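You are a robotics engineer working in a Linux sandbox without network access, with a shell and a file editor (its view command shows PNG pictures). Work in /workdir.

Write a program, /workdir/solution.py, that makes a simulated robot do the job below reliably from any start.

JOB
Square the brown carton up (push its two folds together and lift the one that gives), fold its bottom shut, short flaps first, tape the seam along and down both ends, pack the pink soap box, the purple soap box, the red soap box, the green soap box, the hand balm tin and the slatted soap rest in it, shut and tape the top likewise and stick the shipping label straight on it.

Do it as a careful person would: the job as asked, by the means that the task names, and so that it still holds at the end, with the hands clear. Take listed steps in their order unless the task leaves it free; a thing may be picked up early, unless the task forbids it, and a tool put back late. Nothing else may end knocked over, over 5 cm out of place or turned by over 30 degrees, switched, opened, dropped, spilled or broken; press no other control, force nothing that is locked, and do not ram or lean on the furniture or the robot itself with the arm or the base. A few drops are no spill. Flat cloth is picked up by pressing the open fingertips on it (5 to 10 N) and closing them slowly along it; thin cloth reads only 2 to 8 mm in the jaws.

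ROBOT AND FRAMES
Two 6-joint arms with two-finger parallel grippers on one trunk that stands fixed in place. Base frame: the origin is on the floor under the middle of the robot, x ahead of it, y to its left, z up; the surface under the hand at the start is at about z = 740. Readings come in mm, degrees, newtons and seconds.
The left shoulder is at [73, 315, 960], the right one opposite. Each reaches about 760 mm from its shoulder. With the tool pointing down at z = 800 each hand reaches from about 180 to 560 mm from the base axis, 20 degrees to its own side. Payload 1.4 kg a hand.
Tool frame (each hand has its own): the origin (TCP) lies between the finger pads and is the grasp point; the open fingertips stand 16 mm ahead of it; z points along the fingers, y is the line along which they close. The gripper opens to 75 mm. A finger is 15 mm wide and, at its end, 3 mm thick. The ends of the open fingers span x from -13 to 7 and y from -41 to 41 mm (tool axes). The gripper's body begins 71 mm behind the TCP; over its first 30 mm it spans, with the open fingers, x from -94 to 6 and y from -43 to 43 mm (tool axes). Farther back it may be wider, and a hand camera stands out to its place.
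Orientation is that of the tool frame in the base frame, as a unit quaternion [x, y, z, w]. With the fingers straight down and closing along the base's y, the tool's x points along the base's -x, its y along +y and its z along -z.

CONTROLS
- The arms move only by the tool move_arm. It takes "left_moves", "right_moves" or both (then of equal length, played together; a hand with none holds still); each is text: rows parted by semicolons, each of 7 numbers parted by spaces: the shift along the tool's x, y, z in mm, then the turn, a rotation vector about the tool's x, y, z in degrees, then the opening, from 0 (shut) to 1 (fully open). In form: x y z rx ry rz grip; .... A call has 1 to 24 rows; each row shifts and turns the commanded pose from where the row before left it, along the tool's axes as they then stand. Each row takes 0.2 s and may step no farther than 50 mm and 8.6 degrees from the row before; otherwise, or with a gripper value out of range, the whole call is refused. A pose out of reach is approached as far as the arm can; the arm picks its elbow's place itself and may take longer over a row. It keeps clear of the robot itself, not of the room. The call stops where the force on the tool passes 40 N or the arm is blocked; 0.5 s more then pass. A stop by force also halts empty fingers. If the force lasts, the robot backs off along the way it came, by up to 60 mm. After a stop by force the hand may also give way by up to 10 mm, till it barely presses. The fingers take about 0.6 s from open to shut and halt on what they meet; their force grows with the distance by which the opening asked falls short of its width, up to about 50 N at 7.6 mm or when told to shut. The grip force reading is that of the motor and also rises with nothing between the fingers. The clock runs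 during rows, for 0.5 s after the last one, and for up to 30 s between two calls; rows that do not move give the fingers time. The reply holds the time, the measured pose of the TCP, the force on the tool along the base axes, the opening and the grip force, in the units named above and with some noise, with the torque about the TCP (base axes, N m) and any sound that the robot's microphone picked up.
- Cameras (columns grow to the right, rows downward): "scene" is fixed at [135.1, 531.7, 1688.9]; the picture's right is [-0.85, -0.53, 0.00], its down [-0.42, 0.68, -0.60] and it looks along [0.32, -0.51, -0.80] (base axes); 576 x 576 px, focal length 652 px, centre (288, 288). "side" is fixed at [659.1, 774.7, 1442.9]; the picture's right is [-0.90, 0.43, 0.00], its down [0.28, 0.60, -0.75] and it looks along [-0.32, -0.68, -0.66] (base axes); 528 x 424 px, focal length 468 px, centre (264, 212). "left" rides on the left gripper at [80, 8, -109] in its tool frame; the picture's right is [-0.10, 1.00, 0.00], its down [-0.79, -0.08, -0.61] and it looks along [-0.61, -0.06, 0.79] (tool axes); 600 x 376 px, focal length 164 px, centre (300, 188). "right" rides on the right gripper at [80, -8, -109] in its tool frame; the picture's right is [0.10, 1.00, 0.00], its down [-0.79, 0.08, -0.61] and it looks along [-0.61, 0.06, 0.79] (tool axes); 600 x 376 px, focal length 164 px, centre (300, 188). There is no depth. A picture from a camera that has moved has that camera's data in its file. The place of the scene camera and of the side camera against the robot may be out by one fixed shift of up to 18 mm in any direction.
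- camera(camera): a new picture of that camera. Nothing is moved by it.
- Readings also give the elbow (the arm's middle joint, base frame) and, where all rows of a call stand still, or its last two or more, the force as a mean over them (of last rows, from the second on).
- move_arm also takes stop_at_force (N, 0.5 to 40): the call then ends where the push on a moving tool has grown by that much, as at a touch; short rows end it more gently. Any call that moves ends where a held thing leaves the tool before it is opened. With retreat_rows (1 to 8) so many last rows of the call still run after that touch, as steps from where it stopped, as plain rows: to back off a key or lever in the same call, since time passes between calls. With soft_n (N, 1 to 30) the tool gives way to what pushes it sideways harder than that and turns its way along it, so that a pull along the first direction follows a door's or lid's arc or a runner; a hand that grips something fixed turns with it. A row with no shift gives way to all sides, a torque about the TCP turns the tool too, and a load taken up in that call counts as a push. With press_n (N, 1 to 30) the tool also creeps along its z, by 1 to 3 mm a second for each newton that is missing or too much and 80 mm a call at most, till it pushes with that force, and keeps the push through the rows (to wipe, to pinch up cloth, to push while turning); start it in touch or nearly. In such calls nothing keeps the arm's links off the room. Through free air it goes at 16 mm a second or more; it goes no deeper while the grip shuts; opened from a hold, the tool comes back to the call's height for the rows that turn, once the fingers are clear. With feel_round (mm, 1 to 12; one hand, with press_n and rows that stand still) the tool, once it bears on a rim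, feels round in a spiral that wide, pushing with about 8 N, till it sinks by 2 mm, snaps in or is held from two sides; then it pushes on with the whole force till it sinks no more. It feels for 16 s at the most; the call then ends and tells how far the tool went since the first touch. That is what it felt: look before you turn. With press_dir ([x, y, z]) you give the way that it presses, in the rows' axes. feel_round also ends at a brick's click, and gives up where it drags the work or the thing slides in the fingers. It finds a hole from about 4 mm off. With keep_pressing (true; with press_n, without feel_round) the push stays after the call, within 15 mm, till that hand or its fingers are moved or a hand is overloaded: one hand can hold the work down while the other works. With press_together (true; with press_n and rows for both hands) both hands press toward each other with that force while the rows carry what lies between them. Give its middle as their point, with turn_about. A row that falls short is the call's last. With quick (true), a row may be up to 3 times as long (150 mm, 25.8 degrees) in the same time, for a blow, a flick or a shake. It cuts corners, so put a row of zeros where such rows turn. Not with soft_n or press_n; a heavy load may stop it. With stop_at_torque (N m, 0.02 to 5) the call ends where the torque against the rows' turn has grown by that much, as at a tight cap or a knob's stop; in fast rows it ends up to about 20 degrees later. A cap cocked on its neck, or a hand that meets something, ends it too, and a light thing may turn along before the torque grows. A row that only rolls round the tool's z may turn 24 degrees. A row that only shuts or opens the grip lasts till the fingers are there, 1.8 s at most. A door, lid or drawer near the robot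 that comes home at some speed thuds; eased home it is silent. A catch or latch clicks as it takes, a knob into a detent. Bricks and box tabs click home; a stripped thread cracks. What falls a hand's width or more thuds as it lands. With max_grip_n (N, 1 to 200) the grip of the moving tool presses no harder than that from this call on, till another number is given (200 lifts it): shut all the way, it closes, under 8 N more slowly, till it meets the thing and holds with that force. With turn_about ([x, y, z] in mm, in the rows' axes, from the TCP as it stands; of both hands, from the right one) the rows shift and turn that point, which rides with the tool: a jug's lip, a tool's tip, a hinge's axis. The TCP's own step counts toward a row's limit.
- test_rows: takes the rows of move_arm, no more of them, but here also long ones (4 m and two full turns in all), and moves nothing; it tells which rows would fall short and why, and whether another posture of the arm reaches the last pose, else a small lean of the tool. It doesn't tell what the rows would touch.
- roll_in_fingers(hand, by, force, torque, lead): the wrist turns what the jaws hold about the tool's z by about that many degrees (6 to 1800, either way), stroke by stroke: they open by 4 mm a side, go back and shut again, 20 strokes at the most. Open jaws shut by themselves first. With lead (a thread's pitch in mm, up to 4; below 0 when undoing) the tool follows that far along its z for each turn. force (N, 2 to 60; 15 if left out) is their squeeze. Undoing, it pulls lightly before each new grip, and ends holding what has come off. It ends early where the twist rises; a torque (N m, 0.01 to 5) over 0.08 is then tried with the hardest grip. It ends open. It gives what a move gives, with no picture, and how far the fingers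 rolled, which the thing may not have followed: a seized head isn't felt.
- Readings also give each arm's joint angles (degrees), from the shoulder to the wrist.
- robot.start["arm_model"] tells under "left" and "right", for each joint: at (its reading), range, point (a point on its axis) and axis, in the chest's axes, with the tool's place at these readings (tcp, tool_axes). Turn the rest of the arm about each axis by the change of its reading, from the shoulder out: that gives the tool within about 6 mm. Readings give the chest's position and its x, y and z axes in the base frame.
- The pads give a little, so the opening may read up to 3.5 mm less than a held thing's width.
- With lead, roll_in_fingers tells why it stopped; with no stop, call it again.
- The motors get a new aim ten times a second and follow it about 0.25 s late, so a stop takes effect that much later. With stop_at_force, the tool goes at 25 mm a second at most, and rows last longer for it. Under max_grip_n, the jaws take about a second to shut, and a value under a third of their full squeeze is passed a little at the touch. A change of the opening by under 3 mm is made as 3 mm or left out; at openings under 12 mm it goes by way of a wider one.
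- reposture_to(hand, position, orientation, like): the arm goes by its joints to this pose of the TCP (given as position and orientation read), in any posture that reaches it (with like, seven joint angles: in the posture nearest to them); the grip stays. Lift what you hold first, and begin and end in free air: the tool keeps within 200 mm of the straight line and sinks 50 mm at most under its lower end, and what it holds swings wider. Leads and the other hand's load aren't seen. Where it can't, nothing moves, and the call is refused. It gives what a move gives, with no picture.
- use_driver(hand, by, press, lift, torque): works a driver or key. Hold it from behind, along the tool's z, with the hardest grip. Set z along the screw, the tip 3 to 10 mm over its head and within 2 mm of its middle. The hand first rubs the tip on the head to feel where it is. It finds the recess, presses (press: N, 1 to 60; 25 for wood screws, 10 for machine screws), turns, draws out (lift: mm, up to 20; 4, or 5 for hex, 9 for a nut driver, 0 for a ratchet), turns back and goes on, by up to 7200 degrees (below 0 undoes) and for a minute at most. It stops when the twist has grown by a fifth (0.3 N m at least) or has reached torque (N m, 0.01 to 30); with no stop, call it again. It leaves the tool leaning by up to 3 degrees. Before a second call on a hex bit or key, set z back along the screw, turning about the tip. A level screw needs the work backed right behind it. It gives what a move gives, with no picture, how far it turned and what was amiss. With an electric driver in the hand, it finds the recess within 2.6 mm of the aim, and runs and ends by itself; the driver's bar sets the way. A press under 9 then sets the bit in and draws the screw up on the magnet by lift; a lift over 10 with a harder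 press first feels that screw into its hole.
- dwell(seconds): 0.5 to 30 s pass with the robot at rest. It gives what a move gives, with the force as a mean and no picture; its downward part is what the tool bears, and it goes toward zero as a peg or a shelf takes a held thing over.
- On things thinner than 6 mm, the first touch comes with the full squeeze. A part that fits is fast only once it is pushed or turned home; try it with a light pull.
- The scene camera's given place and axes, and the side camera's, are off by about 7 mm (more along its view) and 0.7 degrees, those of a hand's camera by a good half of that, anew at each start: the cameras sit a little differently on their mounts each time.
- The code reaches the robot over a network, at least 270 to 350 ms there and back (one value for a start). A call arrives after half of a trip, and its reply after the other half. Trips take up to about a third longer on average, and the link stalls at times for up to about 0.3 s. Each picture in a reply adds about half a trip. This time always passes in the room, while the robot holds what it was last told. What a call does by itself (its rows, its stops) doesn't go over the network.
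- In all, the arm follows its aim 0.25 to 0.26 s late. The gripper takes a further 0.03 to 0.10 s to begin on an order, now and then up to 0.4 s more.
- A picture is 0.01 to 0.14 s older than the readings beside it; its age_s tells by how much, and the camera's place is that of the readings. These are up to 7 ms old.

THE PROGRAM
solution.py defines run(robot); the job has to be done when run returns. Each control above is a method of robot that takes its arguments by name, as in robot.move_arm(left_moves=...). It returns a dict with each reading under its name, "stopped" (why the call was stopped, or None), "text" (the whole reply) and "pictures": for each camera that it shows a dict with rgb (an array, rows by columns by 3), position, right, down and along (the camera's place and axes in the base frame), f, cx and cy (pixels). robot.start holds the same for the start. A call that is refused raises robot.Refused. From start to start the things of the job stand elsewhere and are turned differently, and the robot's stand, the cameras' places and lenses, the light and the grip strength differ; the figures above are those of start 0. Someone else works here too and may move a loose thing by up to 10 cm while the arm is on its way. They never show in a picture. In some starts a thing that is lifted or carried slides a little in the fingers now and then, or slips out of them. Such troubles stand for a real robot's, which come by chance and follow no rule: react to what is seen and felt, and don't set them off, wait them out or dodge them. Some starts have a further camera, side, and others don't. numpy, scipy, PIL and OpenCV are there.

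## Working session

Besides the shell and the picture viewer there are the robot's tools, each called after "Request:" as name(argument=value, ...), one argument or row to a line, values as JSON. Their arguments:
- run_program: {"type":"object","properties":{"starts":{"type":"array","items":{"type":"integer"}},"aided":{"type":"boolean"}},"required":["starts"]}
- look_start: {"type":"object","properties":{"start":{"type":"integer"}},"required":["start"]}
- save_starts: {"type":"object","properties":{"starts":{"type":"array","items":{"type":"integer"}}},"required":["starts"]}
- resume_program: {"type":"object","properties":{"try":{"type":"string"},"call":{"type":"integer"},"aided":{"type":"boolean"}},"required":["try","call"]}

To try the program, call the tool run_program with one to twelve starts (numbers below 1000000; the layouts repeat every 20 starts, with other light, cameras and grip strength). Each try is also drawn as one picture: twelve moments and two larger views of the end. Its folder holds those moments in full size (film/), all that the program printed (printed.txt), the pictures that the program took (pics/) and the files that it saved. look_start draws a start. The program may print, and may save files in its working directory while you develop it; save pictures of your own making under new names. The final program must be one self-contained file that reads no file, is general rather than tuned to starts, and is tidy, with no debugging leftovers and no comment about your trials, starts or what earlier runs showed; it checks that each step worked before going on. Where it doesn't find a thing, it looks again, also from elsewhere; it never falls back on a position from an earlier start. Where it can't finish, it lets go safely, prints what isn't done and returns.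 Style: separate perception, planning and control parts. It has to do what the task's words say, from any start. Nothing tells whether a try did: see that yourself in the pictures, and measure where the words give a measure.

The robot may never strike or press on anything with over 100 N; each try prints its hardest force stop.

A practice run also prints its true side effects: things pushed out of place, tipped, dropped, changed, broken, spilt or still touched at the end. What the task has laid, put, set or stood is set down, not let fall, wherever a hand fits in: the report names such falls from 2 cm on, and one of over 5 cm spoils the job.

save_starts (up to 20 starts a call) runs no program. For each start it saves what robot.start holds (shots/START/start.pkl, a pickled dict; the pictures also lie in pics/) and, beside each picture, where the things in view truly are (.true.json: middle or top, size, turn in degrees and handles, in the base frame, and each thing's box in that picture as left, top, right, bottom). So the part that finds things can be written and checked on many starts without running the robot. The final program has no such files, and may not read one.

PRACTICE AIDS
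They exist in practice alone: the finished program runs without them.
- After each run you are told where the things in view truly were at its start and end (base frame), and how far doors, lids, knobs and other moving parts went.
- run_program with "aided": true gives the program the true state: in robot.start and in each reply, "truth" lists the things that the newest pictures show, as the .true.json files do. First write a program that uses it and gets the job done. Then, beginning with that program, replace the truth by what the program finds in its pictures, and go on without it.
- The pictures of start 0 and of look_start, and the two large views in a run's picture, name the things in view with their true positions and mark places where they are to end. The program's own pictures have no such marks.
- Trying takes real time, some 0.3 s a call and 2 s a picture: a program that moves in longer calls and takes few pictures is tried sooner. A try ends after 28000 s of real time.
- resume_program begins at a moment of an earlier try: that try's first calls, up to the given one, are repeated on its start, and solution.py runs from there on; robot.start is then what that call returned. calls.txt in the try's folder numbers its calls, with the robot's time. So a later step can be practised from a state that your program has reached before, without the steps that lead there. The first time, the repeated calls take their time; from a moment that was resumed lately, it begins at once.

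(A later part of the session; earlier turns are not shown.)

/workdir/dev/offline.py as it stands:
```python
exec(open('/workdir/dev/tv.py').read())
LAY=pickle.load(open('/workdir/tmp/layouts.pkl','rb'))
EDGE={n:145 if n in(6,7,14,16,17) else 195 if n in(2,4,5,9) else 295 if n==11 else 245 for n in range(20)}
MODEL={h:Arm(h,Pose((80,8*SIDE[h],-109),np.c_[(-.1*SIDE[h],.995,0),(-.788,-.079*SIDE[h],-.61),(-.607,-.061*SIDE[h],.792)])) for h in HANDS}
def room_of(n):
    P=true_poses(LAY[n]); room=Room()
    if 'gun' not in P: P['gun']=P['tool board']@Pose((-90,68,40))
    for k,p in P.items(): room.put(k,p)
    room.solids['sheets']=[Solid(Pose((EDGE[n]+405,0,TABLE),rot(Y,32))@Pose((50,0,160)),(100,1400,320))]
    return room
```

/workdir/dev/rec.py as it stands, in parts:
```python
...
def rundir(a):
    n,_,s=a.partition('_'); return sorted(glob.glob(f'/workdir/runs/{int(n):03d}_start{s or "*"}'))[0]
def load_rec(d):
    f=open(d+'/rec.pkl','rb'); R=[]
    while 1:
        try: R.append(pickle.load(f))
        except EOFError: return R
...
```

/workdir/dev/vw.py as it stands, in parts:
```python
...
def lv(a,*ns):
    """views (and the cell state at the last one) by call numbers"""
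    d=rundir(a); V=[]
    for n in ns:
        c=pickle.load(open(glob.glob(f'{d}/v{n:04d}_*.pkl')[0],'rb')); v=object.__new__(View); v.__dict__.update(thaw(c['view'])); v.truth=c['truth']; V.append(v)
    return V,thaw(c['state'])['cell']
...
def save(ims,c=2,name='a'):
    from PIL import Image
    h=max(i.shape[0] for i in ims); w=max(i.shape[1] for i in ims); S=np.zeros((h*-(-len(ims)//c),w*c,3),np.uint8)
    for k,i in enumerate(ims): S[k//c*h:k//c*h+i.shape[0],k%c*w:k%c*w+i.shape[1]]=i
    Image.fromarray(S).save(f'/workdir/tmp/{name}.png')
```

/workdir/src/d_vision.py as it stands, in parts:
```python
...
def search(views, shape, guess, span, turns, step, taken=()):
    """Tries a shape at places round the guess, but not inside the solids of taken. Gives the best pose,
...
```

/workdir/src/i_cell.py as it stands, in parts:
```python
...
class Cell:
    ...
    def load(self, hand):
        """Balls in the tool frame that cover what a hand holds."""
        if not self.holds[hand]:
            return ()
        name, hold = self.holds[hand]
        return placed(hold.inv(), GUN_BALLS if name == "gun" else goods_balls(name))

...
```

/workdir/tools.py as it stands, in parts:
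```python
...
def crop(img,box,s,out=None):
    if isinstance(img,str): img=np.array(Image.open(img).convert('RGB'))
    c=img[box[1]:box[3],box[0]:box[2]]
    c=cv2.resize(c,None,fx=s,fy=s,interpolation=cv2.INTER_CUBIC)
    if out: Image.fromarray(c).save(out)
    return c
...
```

```bash
cd /workdir && cat lg rs dev/rec.py dev/vw.py dr; ls runs | tail -15; for s in 51 54 40 42 47 56 57 44 55 45; do echo "--- $s"; ./lg 80 $s | sed -n '/== 9 /,/== 11 /p' | grep -v 'head pan' | grep -E 'clamped|turned|turning place|==' | cut -c1-200 | head -14; done
```

```text
#!/bin/bash
# ./lg RUN [start] [from-pattern]
for d in $(ls -d /workdir/runs/$(printf %03d $((10#$1)))_start${2:-*}); do echo "#### ${d##*/}"; sed -n "/${3:-.}/,\$p" $d/log.txt | sed 's/  */ /g; s/\[ /[/g; s/\. / /g; s/\.\]/]/g' | cut -c1-220; done
#!/bin/bash
# ./rs RUN_START STEP [extra python]: dev build that resumes at step STEP (number); prints the try and the call
cd /workdir; r=${1%_*}; s=${1#*_}; d=runs/$(printf %03d $((10#$r)))_start$s
f=$(ls $d/ck_$(printf %02d $(($2-1)))_*.pkl | tail -1)
./mk "FROM='/workdir/$f'
$3"; python3 -c "import pickle;print('${d#runs/}',pickle.load(open('$f','rb'))['n'])"
"""python3 dev/rec.py RUNDIR from to [hand]: true tip, aim and force per call"""
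exec(open('/workdir/dev/offline.py').read())
import glob
def rundir(a):
    n,_,s=a.partition('_'); return sorted(glob.glob(f'/workdir/runs/{int(n):03d}_start{s or "*"}'))[0]
def load_rec(d):
    f=open(d+'/rec.pkl','rb'); R=[]
    while 1:
        try: R.append(pickle.load(f))
        except EOFError: return R
def model_of(d):
    for f in sorted(glob.glob(d+'/ck_*.pkl'))[-1:]+sorted(glob.glob(d+'/v0*.pkl'))[-1:]+sorted(glob.glob('/workdir/runs/*_'+d.split('_')[-1]+'/ck_00*'))[-1:]:
        c=pickle.load(open(f,'rb')); return thaw(c.get('state',c)['model'])
def rpose(r,h): return Pose(r[h+'_position'],Rotation.from_quat(r[h+'_orientation']).as_matrix())
if __name__=='__main__':
    d=rundir(sys.argv[1]); M=model_of(d)
    for r in load_rec(d):
        if int(sys.argv[2])<=r['n']<=int(sys.argv[3]):
            for h in HANDS:
                if len(sys.argv)<5 or h[0] in sys.argv[4]:
                    P=M[h].true(rpose(r,h)); A=M[h].true(Pose(*r['aim'][h]))
                    print(r['n'],h[0],'t%.1f'%r['time_s'],P(0,0,16)-TABLE*Z,'aim+',A(0,0,16)-P(0,0,16),'F',np.array(r[h+'_ft_force']),'w',r[h+'_gripper_width'],(r['stopped'] or '')[:40])
"""views saved by a run"""
exec(open('/workdir/dev/rec.py').read().split("if __name__")[0])
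def lv(a,*ns):
    """views (and the cell state at the last one) by call numbers"""
    d=rundir(a); V=[]
    for n in ns:
        c=pickle.load(open(glob.glob(f'{d}/v{n:04d}_*.pkl')[0],'rb')); v=object.__new__(View); v.__dict__.update(thaw(c['view'])); v.truth=c['truth']; V.append(v)
    return V,thaw(c['state'])['cell']
def marked(views,fit,s=1.5):
    ims=[cv2.resize(v.rgb,None,fx=s,fy=s,interpolation=cv2.INTER_CUBIC) for v in views]; k=0
    for i,px,_ in fit.marks:
        for u in px: cv2.circle(ims[i],tuple(np.int32(((u+.5)*s-.5)*16)),18,(0,255,0) if fit.agrees[k] else (255,0,255),-1,cv2.LINE_AA,4); k+=1
    return ims
def save(ims,c=2,name='a'):
    from PIL import Image
    h=max(i.shape[0] for i in ims); w=max(i.shape[1] for i in ims); S=np.zeros((h*-(-len(ims)//c),w*c,3),np.uint8)
    for k,i in enumerate(ims): S[k//c*h:k//c*h+i.shape[0],k%c*w:k%c*w+i.shape[1]]=i
    Image.fromarray(S).save(f'/workdir/tmp/{name}.png')
#!/bin/bash
cd /workdir; (python3 dev/dryrun.py 0 1 2 3 4 5 6 7 8 9 > tmp/d1.txt 2>&1 & python3 dev/dryrun.py 10 11 12 13 14 15 16 17 18 19 > tmp/d2.txt 2>&1; wait); cat tmp/d1.txt tmp/d2.txt | cut -c1-260
078_start37
078_start4
079_start3
079_start37
079_start4
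080_start40
080_start42
080_start44
080_start45
080_start47
080_start51
080_start54
080_start55
080_start56
080_start57
--- 51
== 9 turn_on_end [232] t=463.8 real 628
 turning place (400,15,75.0)
 clamped [83.3 -8.4 127.3] [-81.7 3.5 120 ]
 [239] TRUE clamped (421,-27,62.8) z132 up[-57 0 -0.6] flaps 90 90 ? 90 shear 87.6
 turned [84.1 -9.1 141.2] [-81.9 -1.8 135.2]
 [242] TRUE turned (401,19,70.7) z145 up[-56.6 6.7 1.4] flaps 90 90 ? 90 shear None
== 10 turn_top_up [273] t=590.6 real 835
 turning place (400,0,80.0)
== 11 move_to_fold [284] t=616.1 real 860
--- 54
== 9 turn_on_end [247] t=493.1 real 649
 turning place (415,-15,75.0)
 clamped [81.9 -4.4 127 ] [-79.8 4.5 126.3]
 [254] TRUE clamped (428,-25,65.9) z132 up[-57 0.2 -0.2] flaps 90 90 ? 91 shear 87.9
 turned [83.2 -5.4 140.1] [-80.5 -0.7 139 ]
 [257] TRUE turned (416,-11,70.6) z143 up[-56.7 5.5 1.6] flaps 90 90 ? 91 shear None
== 10 turn_top_up [273] t=541.3 real 714
 turning place (415,-15,75.0)
== 11 move_to_fold [282] t=563.1 real 739
--- 40
== 9 turn_on_end [247] t=493.8 real 666
 turning place (400,0,75.0)
 clamped [87.4 -6.7 126.5] [-81.6 3 120.4]
 [254] TRUE clamped (302,101,71.6) z132 up[-57 0.2 0 ] flaps 90 90 93 90 shear None
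 turned [88.9 0.2 131.9] [-77.8 -2.2 138.1]
 [257] TRUE turned (405,7,75.0) z142 up[8.6 56.4 0.1] shear 87.6
== 10 turn_top_up [265] t=525.9 real 711
 turning place (400,0,75.0)
 clamped [85.6 -7.1 116.9] [-80.8 4.1 111.2]
 [273] TRUE clamped (396,14,73.8) z116 up[0.1 57 -1.1] shear 87.6
 turned [88 -2.3 92.2] [-77.9 -1.6 88.3]
 [276] TRUE turned (400,8,76.4) z88 up[56 -10.4 0.5] flaps 2 0 ? ? shear None
== 11 move_to_fold [284] t=562.2 real 760
--- 42
== 9 turn_on_end [233] t=455.3 real 625
 turning place (400,15,75.0)
 clamped [82.6 -6 128.9] [-81.5 3.8 125.5]
 [240] TRUE clamped (421,-23,62.7) z131 up[-57 -0 0.1] flaps 90 90 ? 92 shear 87.6
 turned [87 -3.5 136.4] [-78.3 -2 139.2]
 [243] TRUE turned (405,21,74.4) z149 up[-0 57 -1.3] shear None
== 10 turn_top_up [251] t=487.1 real 667
 turning place (415,0,75.0)
 clamped [83.9 -7.1 118.6] [-79.9 2.6 119.9]
 [258] TRUE clamped (409,18,72.7) z116 up[0 57 -1.2] shear 87.6
 turned [84.2 -3.2 94.3] [-80.5 -3.8 94.3]
 [261] TRUE turned (413,5,76.1) z90 up[56.7 -6.1 0.2] flaps 2 1 ? ? shear 87.6
== 11 move_to_fold [269] t=520.1 real 710
--- 47
== 9 turn_on_end [244] t=485.6 real 661
 turning place (400,0,75.0)
 clamped [84.3 -5.6 127.7] [-81.9 4.1 124 ]
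 [251] TRUE clamped (423,-25,63.5) z133 up[-57 -0.5 -0.2] flaps 90 90 ? 92 shear 87.6
 turned [86.5 -0.4 134.3] [-80.7 -2.1 141.4]
 [254] TRUE turned (404,4,74.6) z144 up[6.6 56.6 -1 ] shear 87.6
== 10 turn_top_up [262] t=517.6 real 706
 turning place (400,0,80.0)
 clamped [85.7 -5.2 117 ] [-80.8 1.8 121.7]
 [269] TRUE clamped (409,6,73.8) z114 up[0.2 57 0.5] FTF=2 shear 87.6
 turned [86.2 1.6 90.5] [-80.5 -2.7 94.1]
 [272] TRUE turned (396,6,80.3) z84 up[56.9 -3.2 0.3] flaps 2 0 ? ? shear 87.6
== 11 move_to_fold [280] t=550.6 real 755
--- 56
== 9 turn_on_end [243] t=492.6 real 658
 turning place (400,0,75.0)
 clamped [80.9 -4.5 128.2] [-80.9 2.9 121.6]
 [250] TRUE clamped (422,-26,63.5) z132 up[-57 0.1 0.2] flaps 90 90 ? 92 shear 87.6
 turned [86.2 -1.9 136.2] [-78.2 -3.6 137.6]
 [253] TRUE turned (407,5,74.2) z148 up[0.5 57 -0.5] shear 87.6
== 10 turn_top_up [261] t=525.4 real 704
 turning place (400,0,75.0)
 clamped [81.8 -5.1 118.7] [-80.2 3.9 112.6]
 [268] TRUE clamped (412,4,74.7) z116 up[0.1 57 -1 ] shear 87.6
 turned [84.3 -3.1 93.2] [-79.3 -3.9 91.8]
 [271] TRUE turned (400,5,75.2) z89 up[56.5 -7.3 0.4] flaps 1 -0 ? ? shear 87.6
== 11 move_to_fold [279] t=558.7 real 749
--- 57
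== 9 turn_on_end [243] t=483.3 real 661
 turning place (400,0,75.0)
 clamped [77.1 -4.4 129.8] [-84.5 4.2 122.1]
 [250] TRUE clamped (420,-28,64.2) z132 up[-57 0 0.4] flaps 90 90 93 94 shear None
 turned [82 -2.1 136.3] [-81.6 -0.3 139 ]
 [253] TRUE turned (403,0,74.6) z145 up[-6.8 56.6 -1.2] LBF=93 shear 87.6
== 10 turn_top_up [261] t=515.1 real 705
 turning place (400,0,80.0)
 clamped [79.6 -6.9 119.1] [-82.3 3.6 114 ]
 [268] TRUE clamped (406,-0,72.4) z116 up[0.1 57 -1.1] LBF=93 shear 87.6
 turned [81.5 -2.9 91.5] [-81.9 -1.5 91.8]
 [271] TRUE turned (399,2,81.2) z84 up[56.8 -5.1 0.2] flaps 2 1 ? ? shear None
== 11 move_to_fold [279] t=549.0 real 752
--- 44
== 9 turn_on_end [238] t=501.1 real 659
 turning place (415,0,75.0)
 clamped [82.9 -4.3 127.2] [-82.2 1.7 123 ]
 [245] TRUE clamped (420,2,63.2) z132 up[-57 0.1 -0.3] flaps 90 90 92 91 shear 87.6
 turned [86.9 -1.8 133.8] [-79.2 -2.3 137.9]
 [248] TRUE turned (422,4,75.3) z148 up[-0.8 57 -0.7] shear 87.6
== 10 turn_top_up [256] t=533.9 real 704
 turning place (415,0,80.0)
 clamped [82.8 -4.5 116 ] [-82.8 2.4 111.5]
 [263] TRUE clamped (428,0,75.5) z117 up[0.1 57 -1.6] shear 87.6
 turned [85.6 -1.5 89.8] [-80.7 -3.2 89.7]
 [266] TRUE turned (416,3,81.7) z88 up[56.5 -7.2 -0.2] flaps 2 0 ? ? shear 87.6
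== 11 move_to_fold [274] t=568.1 real 750
--- 55
== 9 turn_on_end [235] t=479.6 real 642
 turning place (400,0,75.0)
 clamped [82.3 -3.2 127.2] [-82.5 2.9 120.6]
 [242] TRUE clamped (420,-27,63.4) z132 up[-57 0.1 0.1] flaps 90 90 93 93 shear 87.6
 turned [87 -1.3 133.3] [-80.1 -2.1 137.3]
 [245] TRUE turned (404,5,74.6) z143 up[6.2 56.7 -0.9] LBF=93 shear 87.6
== 10 turn_top_up [253] t=512.2 real 686
 turning place (400,0,75.0)
 clamped [83.6 -5.5 116.1] [-81.5 3.7 112.9]
 [261] TRUE clamped (409,3,73.0) z116 up[-0 57 -0.9] shear 87.6
 turned [85.3 -2.8 92.1] [-81.2 -1.4 90.1]
 [264] TRUE turned (399,4,75.7) z88 up[56.5 -7.6 0.4] flaps 2 1 1 ? shear 87.6
== 11 move_to_fold [272] t=550.0 real 735
--- 45
== 9 turn_on_end [287] t=560.5 real 797
 turning place (400,0,75.0)
 clamped [84.9 -6 128.2] [-81.4 0.2 123.4]
 [294] TRUE clamped (399,-9,60.4) z132 up[-57 0 -0.1] flaps 90 90 93 91 shear None
 turned [89 -3.6 135.6] [-78.1 -3.6 139 ]
 [297] TRUE turned (408,6,74.6) z151 up[0.8 57 -1.5] shear None
== 10 turn_top_up [305] t=592.3 real 842
 turning place (400,0,80.0)
 clamped [86.9 -8.7 117.6] [-79.4 0.4 118.6]
 [312] TRUE clamped (416,6,75.1) z114 up[-0 57 0.3] FTF=3 shear 87.6
 turned [87.9 0.4 88.6] [-78.9 -6 91.7]
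 [315] TRUE turned (396,8,80.3) z84 up[56.8 -4.4 0.6] flaps 2 0 ? ? shear 87.7
== 11 move_to_fold [323] t=625.2 real 888
```

```bash
cd /workdir && for s in 51 42; do echo "-- $s"; if [ $s = 51 ]; then python3 dev/rec.py 80_$s 236 246; else python3 dev/rec.py 80_$s 237 247; fi; done; ls runs/080_start51 | grep jpg | head -80 | tr '\n' ' '
```

```text
-- 51
237 l t472.8 [464.9  60.1 128.8] aim+ [-3.3  2.3  0.4] F [0.5 0.5 1. ] w 0.0 
237 r t472.8 [ 371.2 -119.   122.6] aim+ [ 0.7 -0.8  3.9] F [-0.2 -0.3  1.7] w 64.6 
238 l t474.9 [459.4  43.1 127.3] aim+ [-24.  -15.2  11.6] F [ 7.4 10.1  0.9] w 0.0 
238 r t474.9 [ 380.5 -102.3  120. ] aim+ [ 1.1 25.1 25.1] F [ -5.2 -10.2  -3.2] w 64.9 
240 l t477.3 [458.9  43.7 149.8] aim+ [-23.4 -15.8  14.2] F [ 4.2  9.7 -0.9] w 0.0 
240 r t477.3 [ 381.3 -102.9  146.7] aim+ [-0.1 25.3 23.3] F [-4.6 -9.6 -1.6] w 64.6 
241 l t481.5 [430.5  93.9 141.2] aim+ [-21.  -17.4  10.3] F [ 3.  10.6  0.6] w 0.0 
241 r t481.5 [380.6 -64.5 135.2] aim+ [ 9.2 13.2 14. ] F [ -3.7 -10.8   1.2] w 64.6 
243 l t483.6 [432.   94.  121.4] aim+ [-22.5 -17.6   9. ] F [ 2.1 10.   2.5] w 0.0 
243 r t483.6 [381.9 -63.9 113.8] aim+ [ 8.  12.6 14.5] F [ -1.7 -10.2   2.7] w 64.9 
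244 l t485.7 [431.4 113.8 119.9] aim+ [-2.   1.8 -0.3] F [-0.6  0.4  0.5] w 0.0 
244 r t485.7 [375.3 -85.3 113.5] aim+ [ 1.1 -1.2  4.2] F [-0.9  0.2 -0.8] w 64.6 
245 l t486.9 [436.7 139.6 178.7] aim+ [-0.7  0.1  0.9] F [ 0.2 -0.8 -1.4] w 0.0 
245 r t486.9 [ 367.4 -111.6  173.2] aim+ [2.6 1.  4.5] F [ 2.7 -0.5 -0.8] w 64.6 
246 l t489.8 [343.8  64.7 332.4] aim+ [-2.3  2.6 -0.8] F [-1.3  0.4 -1.9] w 0.0 
246 r t489.8 [ 367.5 -111.5  173.4] aim+ [2.5 0.9 4.3] F [2.3 0.4 0.5] w 64.6 
-- 42
238 l t464.7 [464.1  68.3 131.8] aim+ [-2.6 -1.1 -2.6] F [ 3.1 -0.2  1.6] w 0.0 
238 r t464.7 [ 368.6 -114.5  124.9] aim+ [ 2.7 -0.2  1.6] F [-0.5 -1.1  2. ] w 65.3 
239 l t466.9 [456.7  48.3 128.9] aim+ [-21.4 -15.6  10.1] F [ 3.2  9.3 -0.4] w 0.0 
239 r t466.9 [379.9 -97.  125.5] aim+ [ 1.2 24.9 19.6] F [-4.7 -7.9  1.8] w 65.3 
241 l t469.1 [456.9  49.1 151.4] aim+ [-21.5 -16.4  12.6] F [ 3.9  9.7 -3. ] w 0.0 
241 r t469.1 [380.7 -97.  150.7] aim+ [ 0.  24.6 19.4] F [-4.5 -9.7 -1.3] w 65.3 
242 l t473.4 [425.9  98.1 136.4] aim+ [-16.3 -21.7  15.1] F [-0.9  8.9 -0.8] w 0.0 
242 r t473.4 [381.7 -61.2 139.2] aim+ [ 8.1  9.9 10. ] F [-7.5 -8.3  0.5] w 65.3 
244 l t475.3 [426.7  97.7 116. ] aim+ [-17.2 -21.3  14.4] F [1.4 8.6 0.2] w 0.0 
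244 r t475.3 [382.5 -61.6 119.6] aim+ [ 7.4 10.3  8.8] F [-1.1 -7.8  0.5] w 65.3 
245 l t477.3 [431.9 116.3 119.5] aim+ [-2.4 -0.7  0.1] F [-1.5 -0.7  0.9] w 0.0 
245 r t477.3 [376.2 -86.2 115.2] aim+ [ 0.2 -0.3  2.5] F [ 1.6  0.4 -0.7] w 65.3 
246 l t478.5 [437.2 141.  178.1] aim+ [-1.3 -1.3  1.6] F [-2.5 -0.2 -0.4] w 0.0 
246 r t478.5 [ 368.  -111.   174.4] aim+ [1.9 0.4 3.3] F [ 0.  -0.4 -1.2] w 65.3 
247 l t481.4 [343.9  65.8 333.2] aim+ [-3.   0.3  0.5] F [-1.2  1.  -2.9] w 0.0 
247 r t481.4 [ 368.1 -110.9  174.9] aim+ [1.8 0.3 2.8] F [ 1.7 -0.6 -0.3] w 65.3 
s0055_45.jpg s0060_up.jpg s0063_held.jpg s0067_over.jpg s0079_pinched.jpg s0081_hanging.jpg s0118_t45.jpg s0121_t60.jpg s0137_carried.jpg s0140_t35.jpg s0193_shut.jpg s0208_beside.jpg s0239_clamped.jpg s0242_turned.jpg s0258_trouble.jpg s0275_trouble.jpg s0290_trouble.jpg s0303_trouble.jpg s0316_trouble.jpg s0329_trouble.jpg 
```

```bash
cd /workdir && python3 -c "
from PIL import Image
fs=['runs/080_start51/s0239_clamped.jpg','runs/080_start51/s0242_turned.jpg','runs/080_start54/s0254_clamped.jpg','runs/080_start54/s0257_turned.jpg','runs/080_start42/s0240_clamped.jpg','runs/080_start42/s0243_turned.jpg']
ims=[Image.open(f) for f in fs]; print([i.size for i in ims])
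S=Image.new('RGB',(1500,1000))
for k,i in enumerate(ims):
    w,h=i.size; S.paste(i.crop((w*.25,h*.15,w*.85,h*.75)).resize((500,500),Image.LANCZOS),(k//2*500,k%2*500))
S.save('tmp/a.png')"
```

```text
[(576, 576), (576, 576), (576, 576), (576, 576), (576, 576), (576, 576)]
```

View /workdir/tmp/a.png

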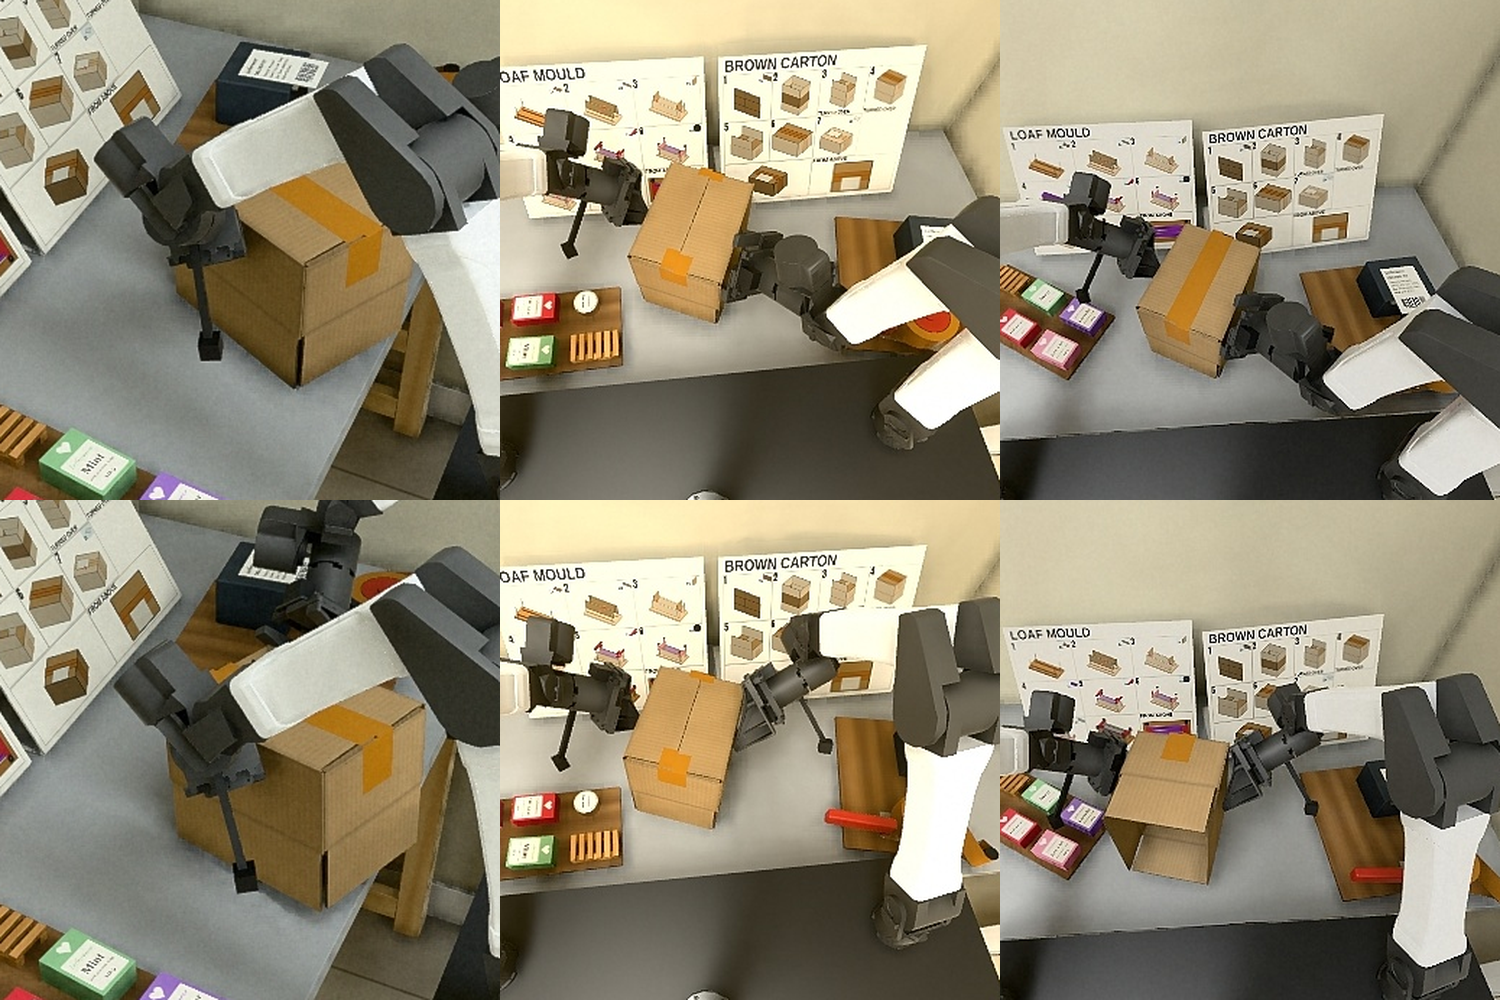

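```bash
cd /workdir && ./lg 80 54 '== 8 ' | grep -v 'head pan' | sed -n '1,48p'; ls runs/080_start54/v02[2-6]*; python3 - <<'E'
exec(open('dev/vw.py').read())
import re
ns=[int(re.search(r'v(\d+)_',f).group(1)) for f in sorted(glob.glob('runs/080_start54/v02[3-6]*'))]
V,c=lv('80_54',*ns[:6])
save([cv2.resize(v.rgb[:, 100:500],None,fx=1.4,fy=1.4,interpolation=cv2.INTER_CUBIC) for v in V],3)
E
```

```text
#### 080_start54
== 8 tape_seam [191] t=381.6 real 467
 gun (266,-319,-105.1) sure 0.65 err [-0.2 0.1 0.9] z40
 holds at [2.4 65.9 -8.6]
 [203] TRUE shut (418,-27,64.7) z131 up[-57 -0 -0.2] flaps 90 90 95 91 shear 87.6
 [206] (-150, -43.0, 0, 0, 0) roller [1.2 -150.7 -44.9] true [10.5 -149.1 -48.4] handle in hand [4 -0 1.9] F [-0.5 2.6 -5.2] w21.8
 [208] (-129, -43.0, 0, 6.5, 0) roller [0.3 -123.6 -45.7] true [7 -130.7 -49.4] handle in hand [3.5 4.1 4.3] F [-1.4 -5.2 -4.6] w21.8
 [210] (-129, -15, 0, 5, 2) roller [2.2 -125 -14.7] true [7.6 -131.1 -19.4] handle in hand [4.4 3.1 3.9] F [-0.8 -1.4 -5.8] w21.8
 [212] (-107, 14, 0, 1.5, -5) roller [0.5 -108.5 17 ] true [8.5 -113.3 15.4] handle in hand [1.8 2.6 3.7] F [-1.3 -4.5 6 ] w21.8
 [214] (-34, 14, 3, 1.5, -8) roller [4.1 -34.5 17.1] true [14.1 -38.1 16.2] handle in hand [1.4 1.3 2.5] F [1 -3.5 6.5] w21.8
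 [218] TRUE beside (418,-26,64.7) z131 up[-57 -0.1 -0.1] flaps 90 90 95 92 shear 87.6
 [220] (78, 14, 42, 1.5, -8) roller [2.7 84.9 16 ] true [11.1 80.2 16.3] handle in hand [2.7 -1.8 0.5] F [0.1 0.2 4.9] w21.8
 [222] (115, -20, 45, -4, -2) roller [-5.5 122.3 -23.1] true [6 125.8 -26.6] handle in hand [0.7 -5.3 0.9] F [-0.7 5.5 -0.2] w21.8
 [224] (115, np.float64(-35.87649888657063), 46, -5, -2) roller [2.5 121.7 -34.4] true [13.2 124.9 -39.6] handle in hand [2 -6.8 1.5] F [-0.9 6.1 -3.2] w21.8
 [226] (115, np.float64(-39.87649888657063), 34, -4, 0) roller [2.6 125.3 -38 ] true [12.8 129.1 -42.3] handle in hand [2.2 -6.1 0.1] F [0.4 5.8 -4.6] w21.8
 [228] (115, np.float64(-39.87649888657063), 28, -5, 0) roller [3 125.8 -35.6] true [12.6 132.3 -40.6] handle in hand [2.6 -6.3 -0.2] F [-0 6.1 -6.1] w21.8
 [230] (115, np.float64(-39.87649888657063), 22, -6, 0) roller [-1.4 116.6 -34.2] true [7.8 121.8 -38.4] handle in hand [2.5 -6.4 -0.3] F [1.2 6.9 -4 ] w21.8
 no snap
 gun (257,-326,-104.2) sure 0.69 err [-2.8 0.7 1.8] z40
 astray right 28
 standing (426,-27,69.3) flaps [86 88 90 84] sh 88.5 sure 0.96
 [246] TRUE (426,-30,67.7) z131 up[-57 0.1 -0.1] flaps 90 90 ? 91 shear 87.9
== 9 turn_on_end [247] t=493.1 real 649
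 turning place (415,-15,75.0)
 standing (424,-27,68.2) flaps [88 92 90 86] sh 88.4 sure 0.77
 [251] TRUE (426,-30,67.9) z131 up[-57 0 0.1] flaps 90 90 ? 91 shear 87.9
 clamped [81.9 -4.4 127 ] [-79.8 4.5 126.3]
 [254] TRUE clamped (428,-25,65.9) z132 up[-57 0.2 -0.2] flaps 90 90 ? 91 shear 87.9
 turned [83.2 -5.4 140.1] [-80.5 -0.7 139 ]
 [257] TRUE turned (416,-11,70.6) z143 up[-56.7 5.5 1.6] flaps 90 90 ? 91 shear None
 standing (428,-13,75.0) flaps [5 -8 -7 2] sh 89.2 sure 0.34
 [264] TRUE (416,-13,72.7) z131 up[-57 0.1 -0.1] flaps 90 90 ? 91 shear 87.8
 standing (425,-13,77.8) flaps [8 1 -4 -1] sh 89.0 sure 0.33
 [264] TRUE (416,-13,72.7) z131 up[-57 0.1 -0.1] flaps 90 90 ? 91 shear 87.8
 standing (437,-14,68.6) flaps [-5 5 -2 -0] sh 87.4 sure 0.26
 [268] TRUE (416,-13,72.7) z131 up[-57 0.1 -0.1] flaps 90 90 ? 91 shear 87.8
 standing (437,-14,68.6) flaps [-5 5 -2 -0] sh 87.4 sure 0.26
 [268] TRUE (416,-13,72.7) z131 up[-57 0.1 -0.1] flaps 90 90 ? 91 shear 87.8
 standing (644,-94,66.9) flaps [-4 -2 -1 2] sh 87.9 sure 0.22
 [272] TRUE (416,-13,72.7) z131 up[-57 0.1 -0.1] flaps 90 90 ? 91 shear 87.8
 standing (379,-40,-13.8) flaps [3 5 7 13] sh 88.6 sure 0.42
 [272] TRUE (416,-13,72.7) z131 up[-57 0.1 -0.1] flaps 90 90 ? 91 shear 87.8
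== 10 turn_top_up [273] t=541.3 real 714
 turning place (415,-15,75.0)
!! [274] the left hand can't reach that far ['turn_top_up:2087', 'roll_over:2063', 'travel:1501', 'go:1417']
 [275] TRUE trouble (416,-13,72.8) z131 up[-57 -0.1 -0 ] flaps 90 90 ? 91 shear 87.8
 anew [4.6 4.5 4.6 4.6 4.8 5.4 4.8 3.8 7.5] (416,-11,74.4) [-0 0 0 -3]
 [281] TRUE (416,-13,72.7) z131 up[-57 0.1 -0.1] flaps 90 90 ? 91 shear 87.8
runs/080_start54/v0241_r.pkl
runs/080_start54/v0245_l.pkl
runs/080_start54/v0246_r.pkl
runs/080_start54/v0250_l.pkl
runs/080_start54/v0251_r.pkl
runs/080_start54/v0263_l.pkl
runs/080_start54/v0264_r.pkl
runs/080_start54/v0267_l.pkl
runs/080_start54/v0268_r.pkl
```

View /workdir/tmp/a.png

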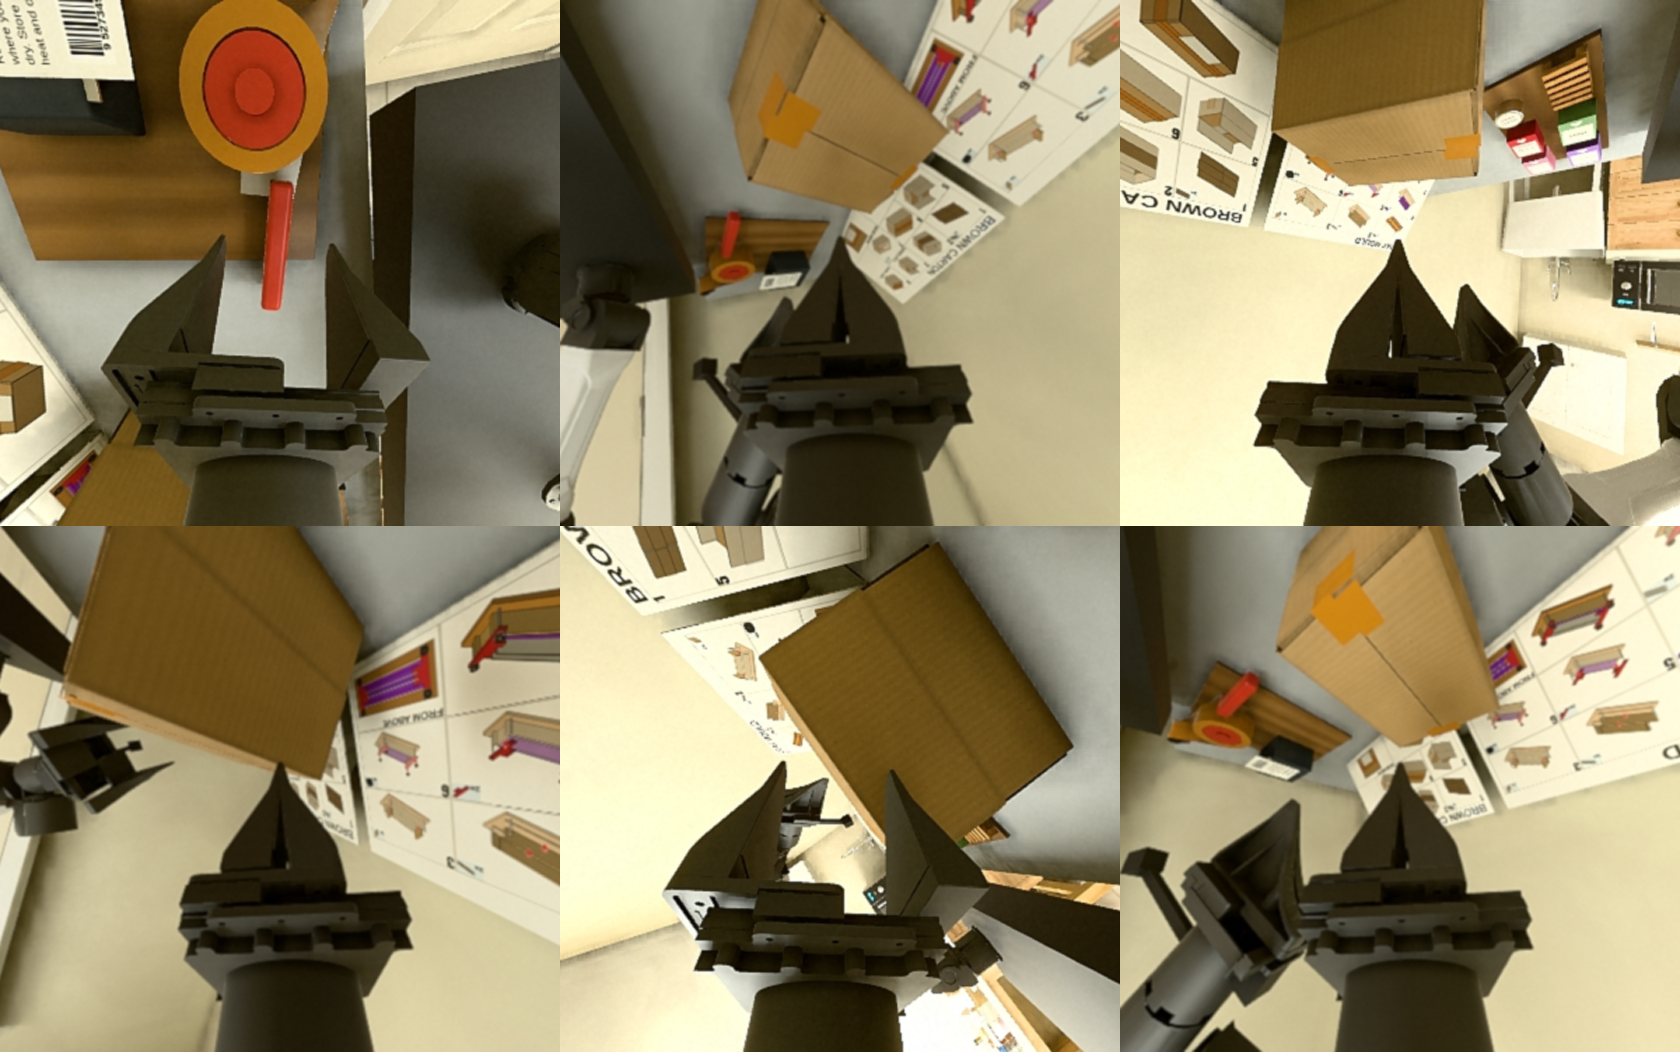

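```bash
cd /workdir && python3 - <<'E'
exec(open('dev/vw.py').read())
for s in (54,51,40,42,44,45,47,55,56,57):
    d=rundir(f'80_{s}'); print('--',s)
    o=[]
    for r in load_rec(d):
        if r['step']=='tape_seam':
            h=[l[6:].strip() for l in r['text'].split('\n') if l.startswith('heard')]
            if h: o.append(f"{r['n']}:{h[0][:40]}")
    print(' | '.join(o))
E
python3 - <<'E'
exec(open('dev/vw.py').read())
import re
ims=[]
for s in (54,51,40,42,44,45,47,55,56,57):
    d=rundir(f'80_{s}'); last={}
    for f in sorted(glob.glob(d+'/v*_l.pkl')):
        c=pickle.load(open(f,'rb'))
        if c['step']=='tape_seam': last[int(re.search(r'v(\d+)_',f).group(1))>330 and s!=45]=c
    for k,c in last.items():
        im=cv2.resize(c['view']['rgb'][:190,170:430],None,fx=1.5,fy=1.5,interpolation=cv2.INTER_CUBIC); cv2.putText(im,f'{s} {"top" if k else "bot"}',(5,20),0,.7,(255,0,0),2); ims.append(im)
save(ims,4)
E
```

```text
-- 54
209:rip | 211:rip | 219:snap | 221:rip, snap, rip, snap
-- 51
197:rip | 199:rip | 201:rip | 203:rip | 206:rip | 209:rip, rip, rip | 211:rip, rip | 213:rip | 215:snap
-- 40
211:rip | 213:rip | 215:rip | 221:rip, rip | 223:rip | 231:snap | 233:rip | 236:snap | 480:rip | 482:snap, rip | 484:rip | 486:rip | 488:rip | 492:rip, rip, rip | 494:rip, rip | 496:rip | 498:snap
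-- 42
198:rip | 200:rip | 202:rip | 204:rip, rip | 210:rip, rip, rip, rip | 212:rip, rip | 214:rip | 216:snap | 490:rip | 492:rip | 494:rip | 496:rip | 502:rip, rip, rip, rip | 504:rip, rip | 506:rip | 508:snap
-- 44
201:rip | 203:rip | 205:rip | 211:rip, rip, rip | 213:rip, rip | 215:rip, rip | 217:rip | 223:snap
-- 45
252:rip | 254:rip, rip | 256:rip | 258:rip, rip | 264:rip, rip, rip | 266:rip, rip, snap | 268:rip | 270:snap
-- 47
209:rip | 211:rip | 213:rip | 215:rip, rip | 221:rip, rip, rip | 223:rip, snap, rip, snap | 225:rip | 227:snap | 496:rip | 498:rip | 500:rip | 502:rip, rip | 508:rip, rip, rip, rip | 510:rip, rip | 512:rip | 514:snap
-- 55
197:rip | 199:rip | 201:rip | 203:rip | 209:rip, rip, rip, rip | 211:rip, rip | 213:rip, rip | 215:rip | 221:snap
-- 56
208:rip | 210:rip | 212:rip | 214:rip, rip | 220:rip, rip, rip | 222:rip, snap, rip, snap | 224:rip | 226:snap | 494:rip | 496:rip | 498:rip | 500:rip, rip | 506:rip, rip, rip, rip | 508:rip, rip | 510:rip | 512:snap
-- 57
208:rip | 210:rip | 212:rip | 214:rip, rip | 220:rip, rip, rip, rip | 222:rip, rip | 224:rip | 226:snap | 495:rip | 497:rip | 499:rip, rip | 501:rip, rip | 507:rip, rip, rip, rip | 509:rip | 511:rip | 513:snap
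```

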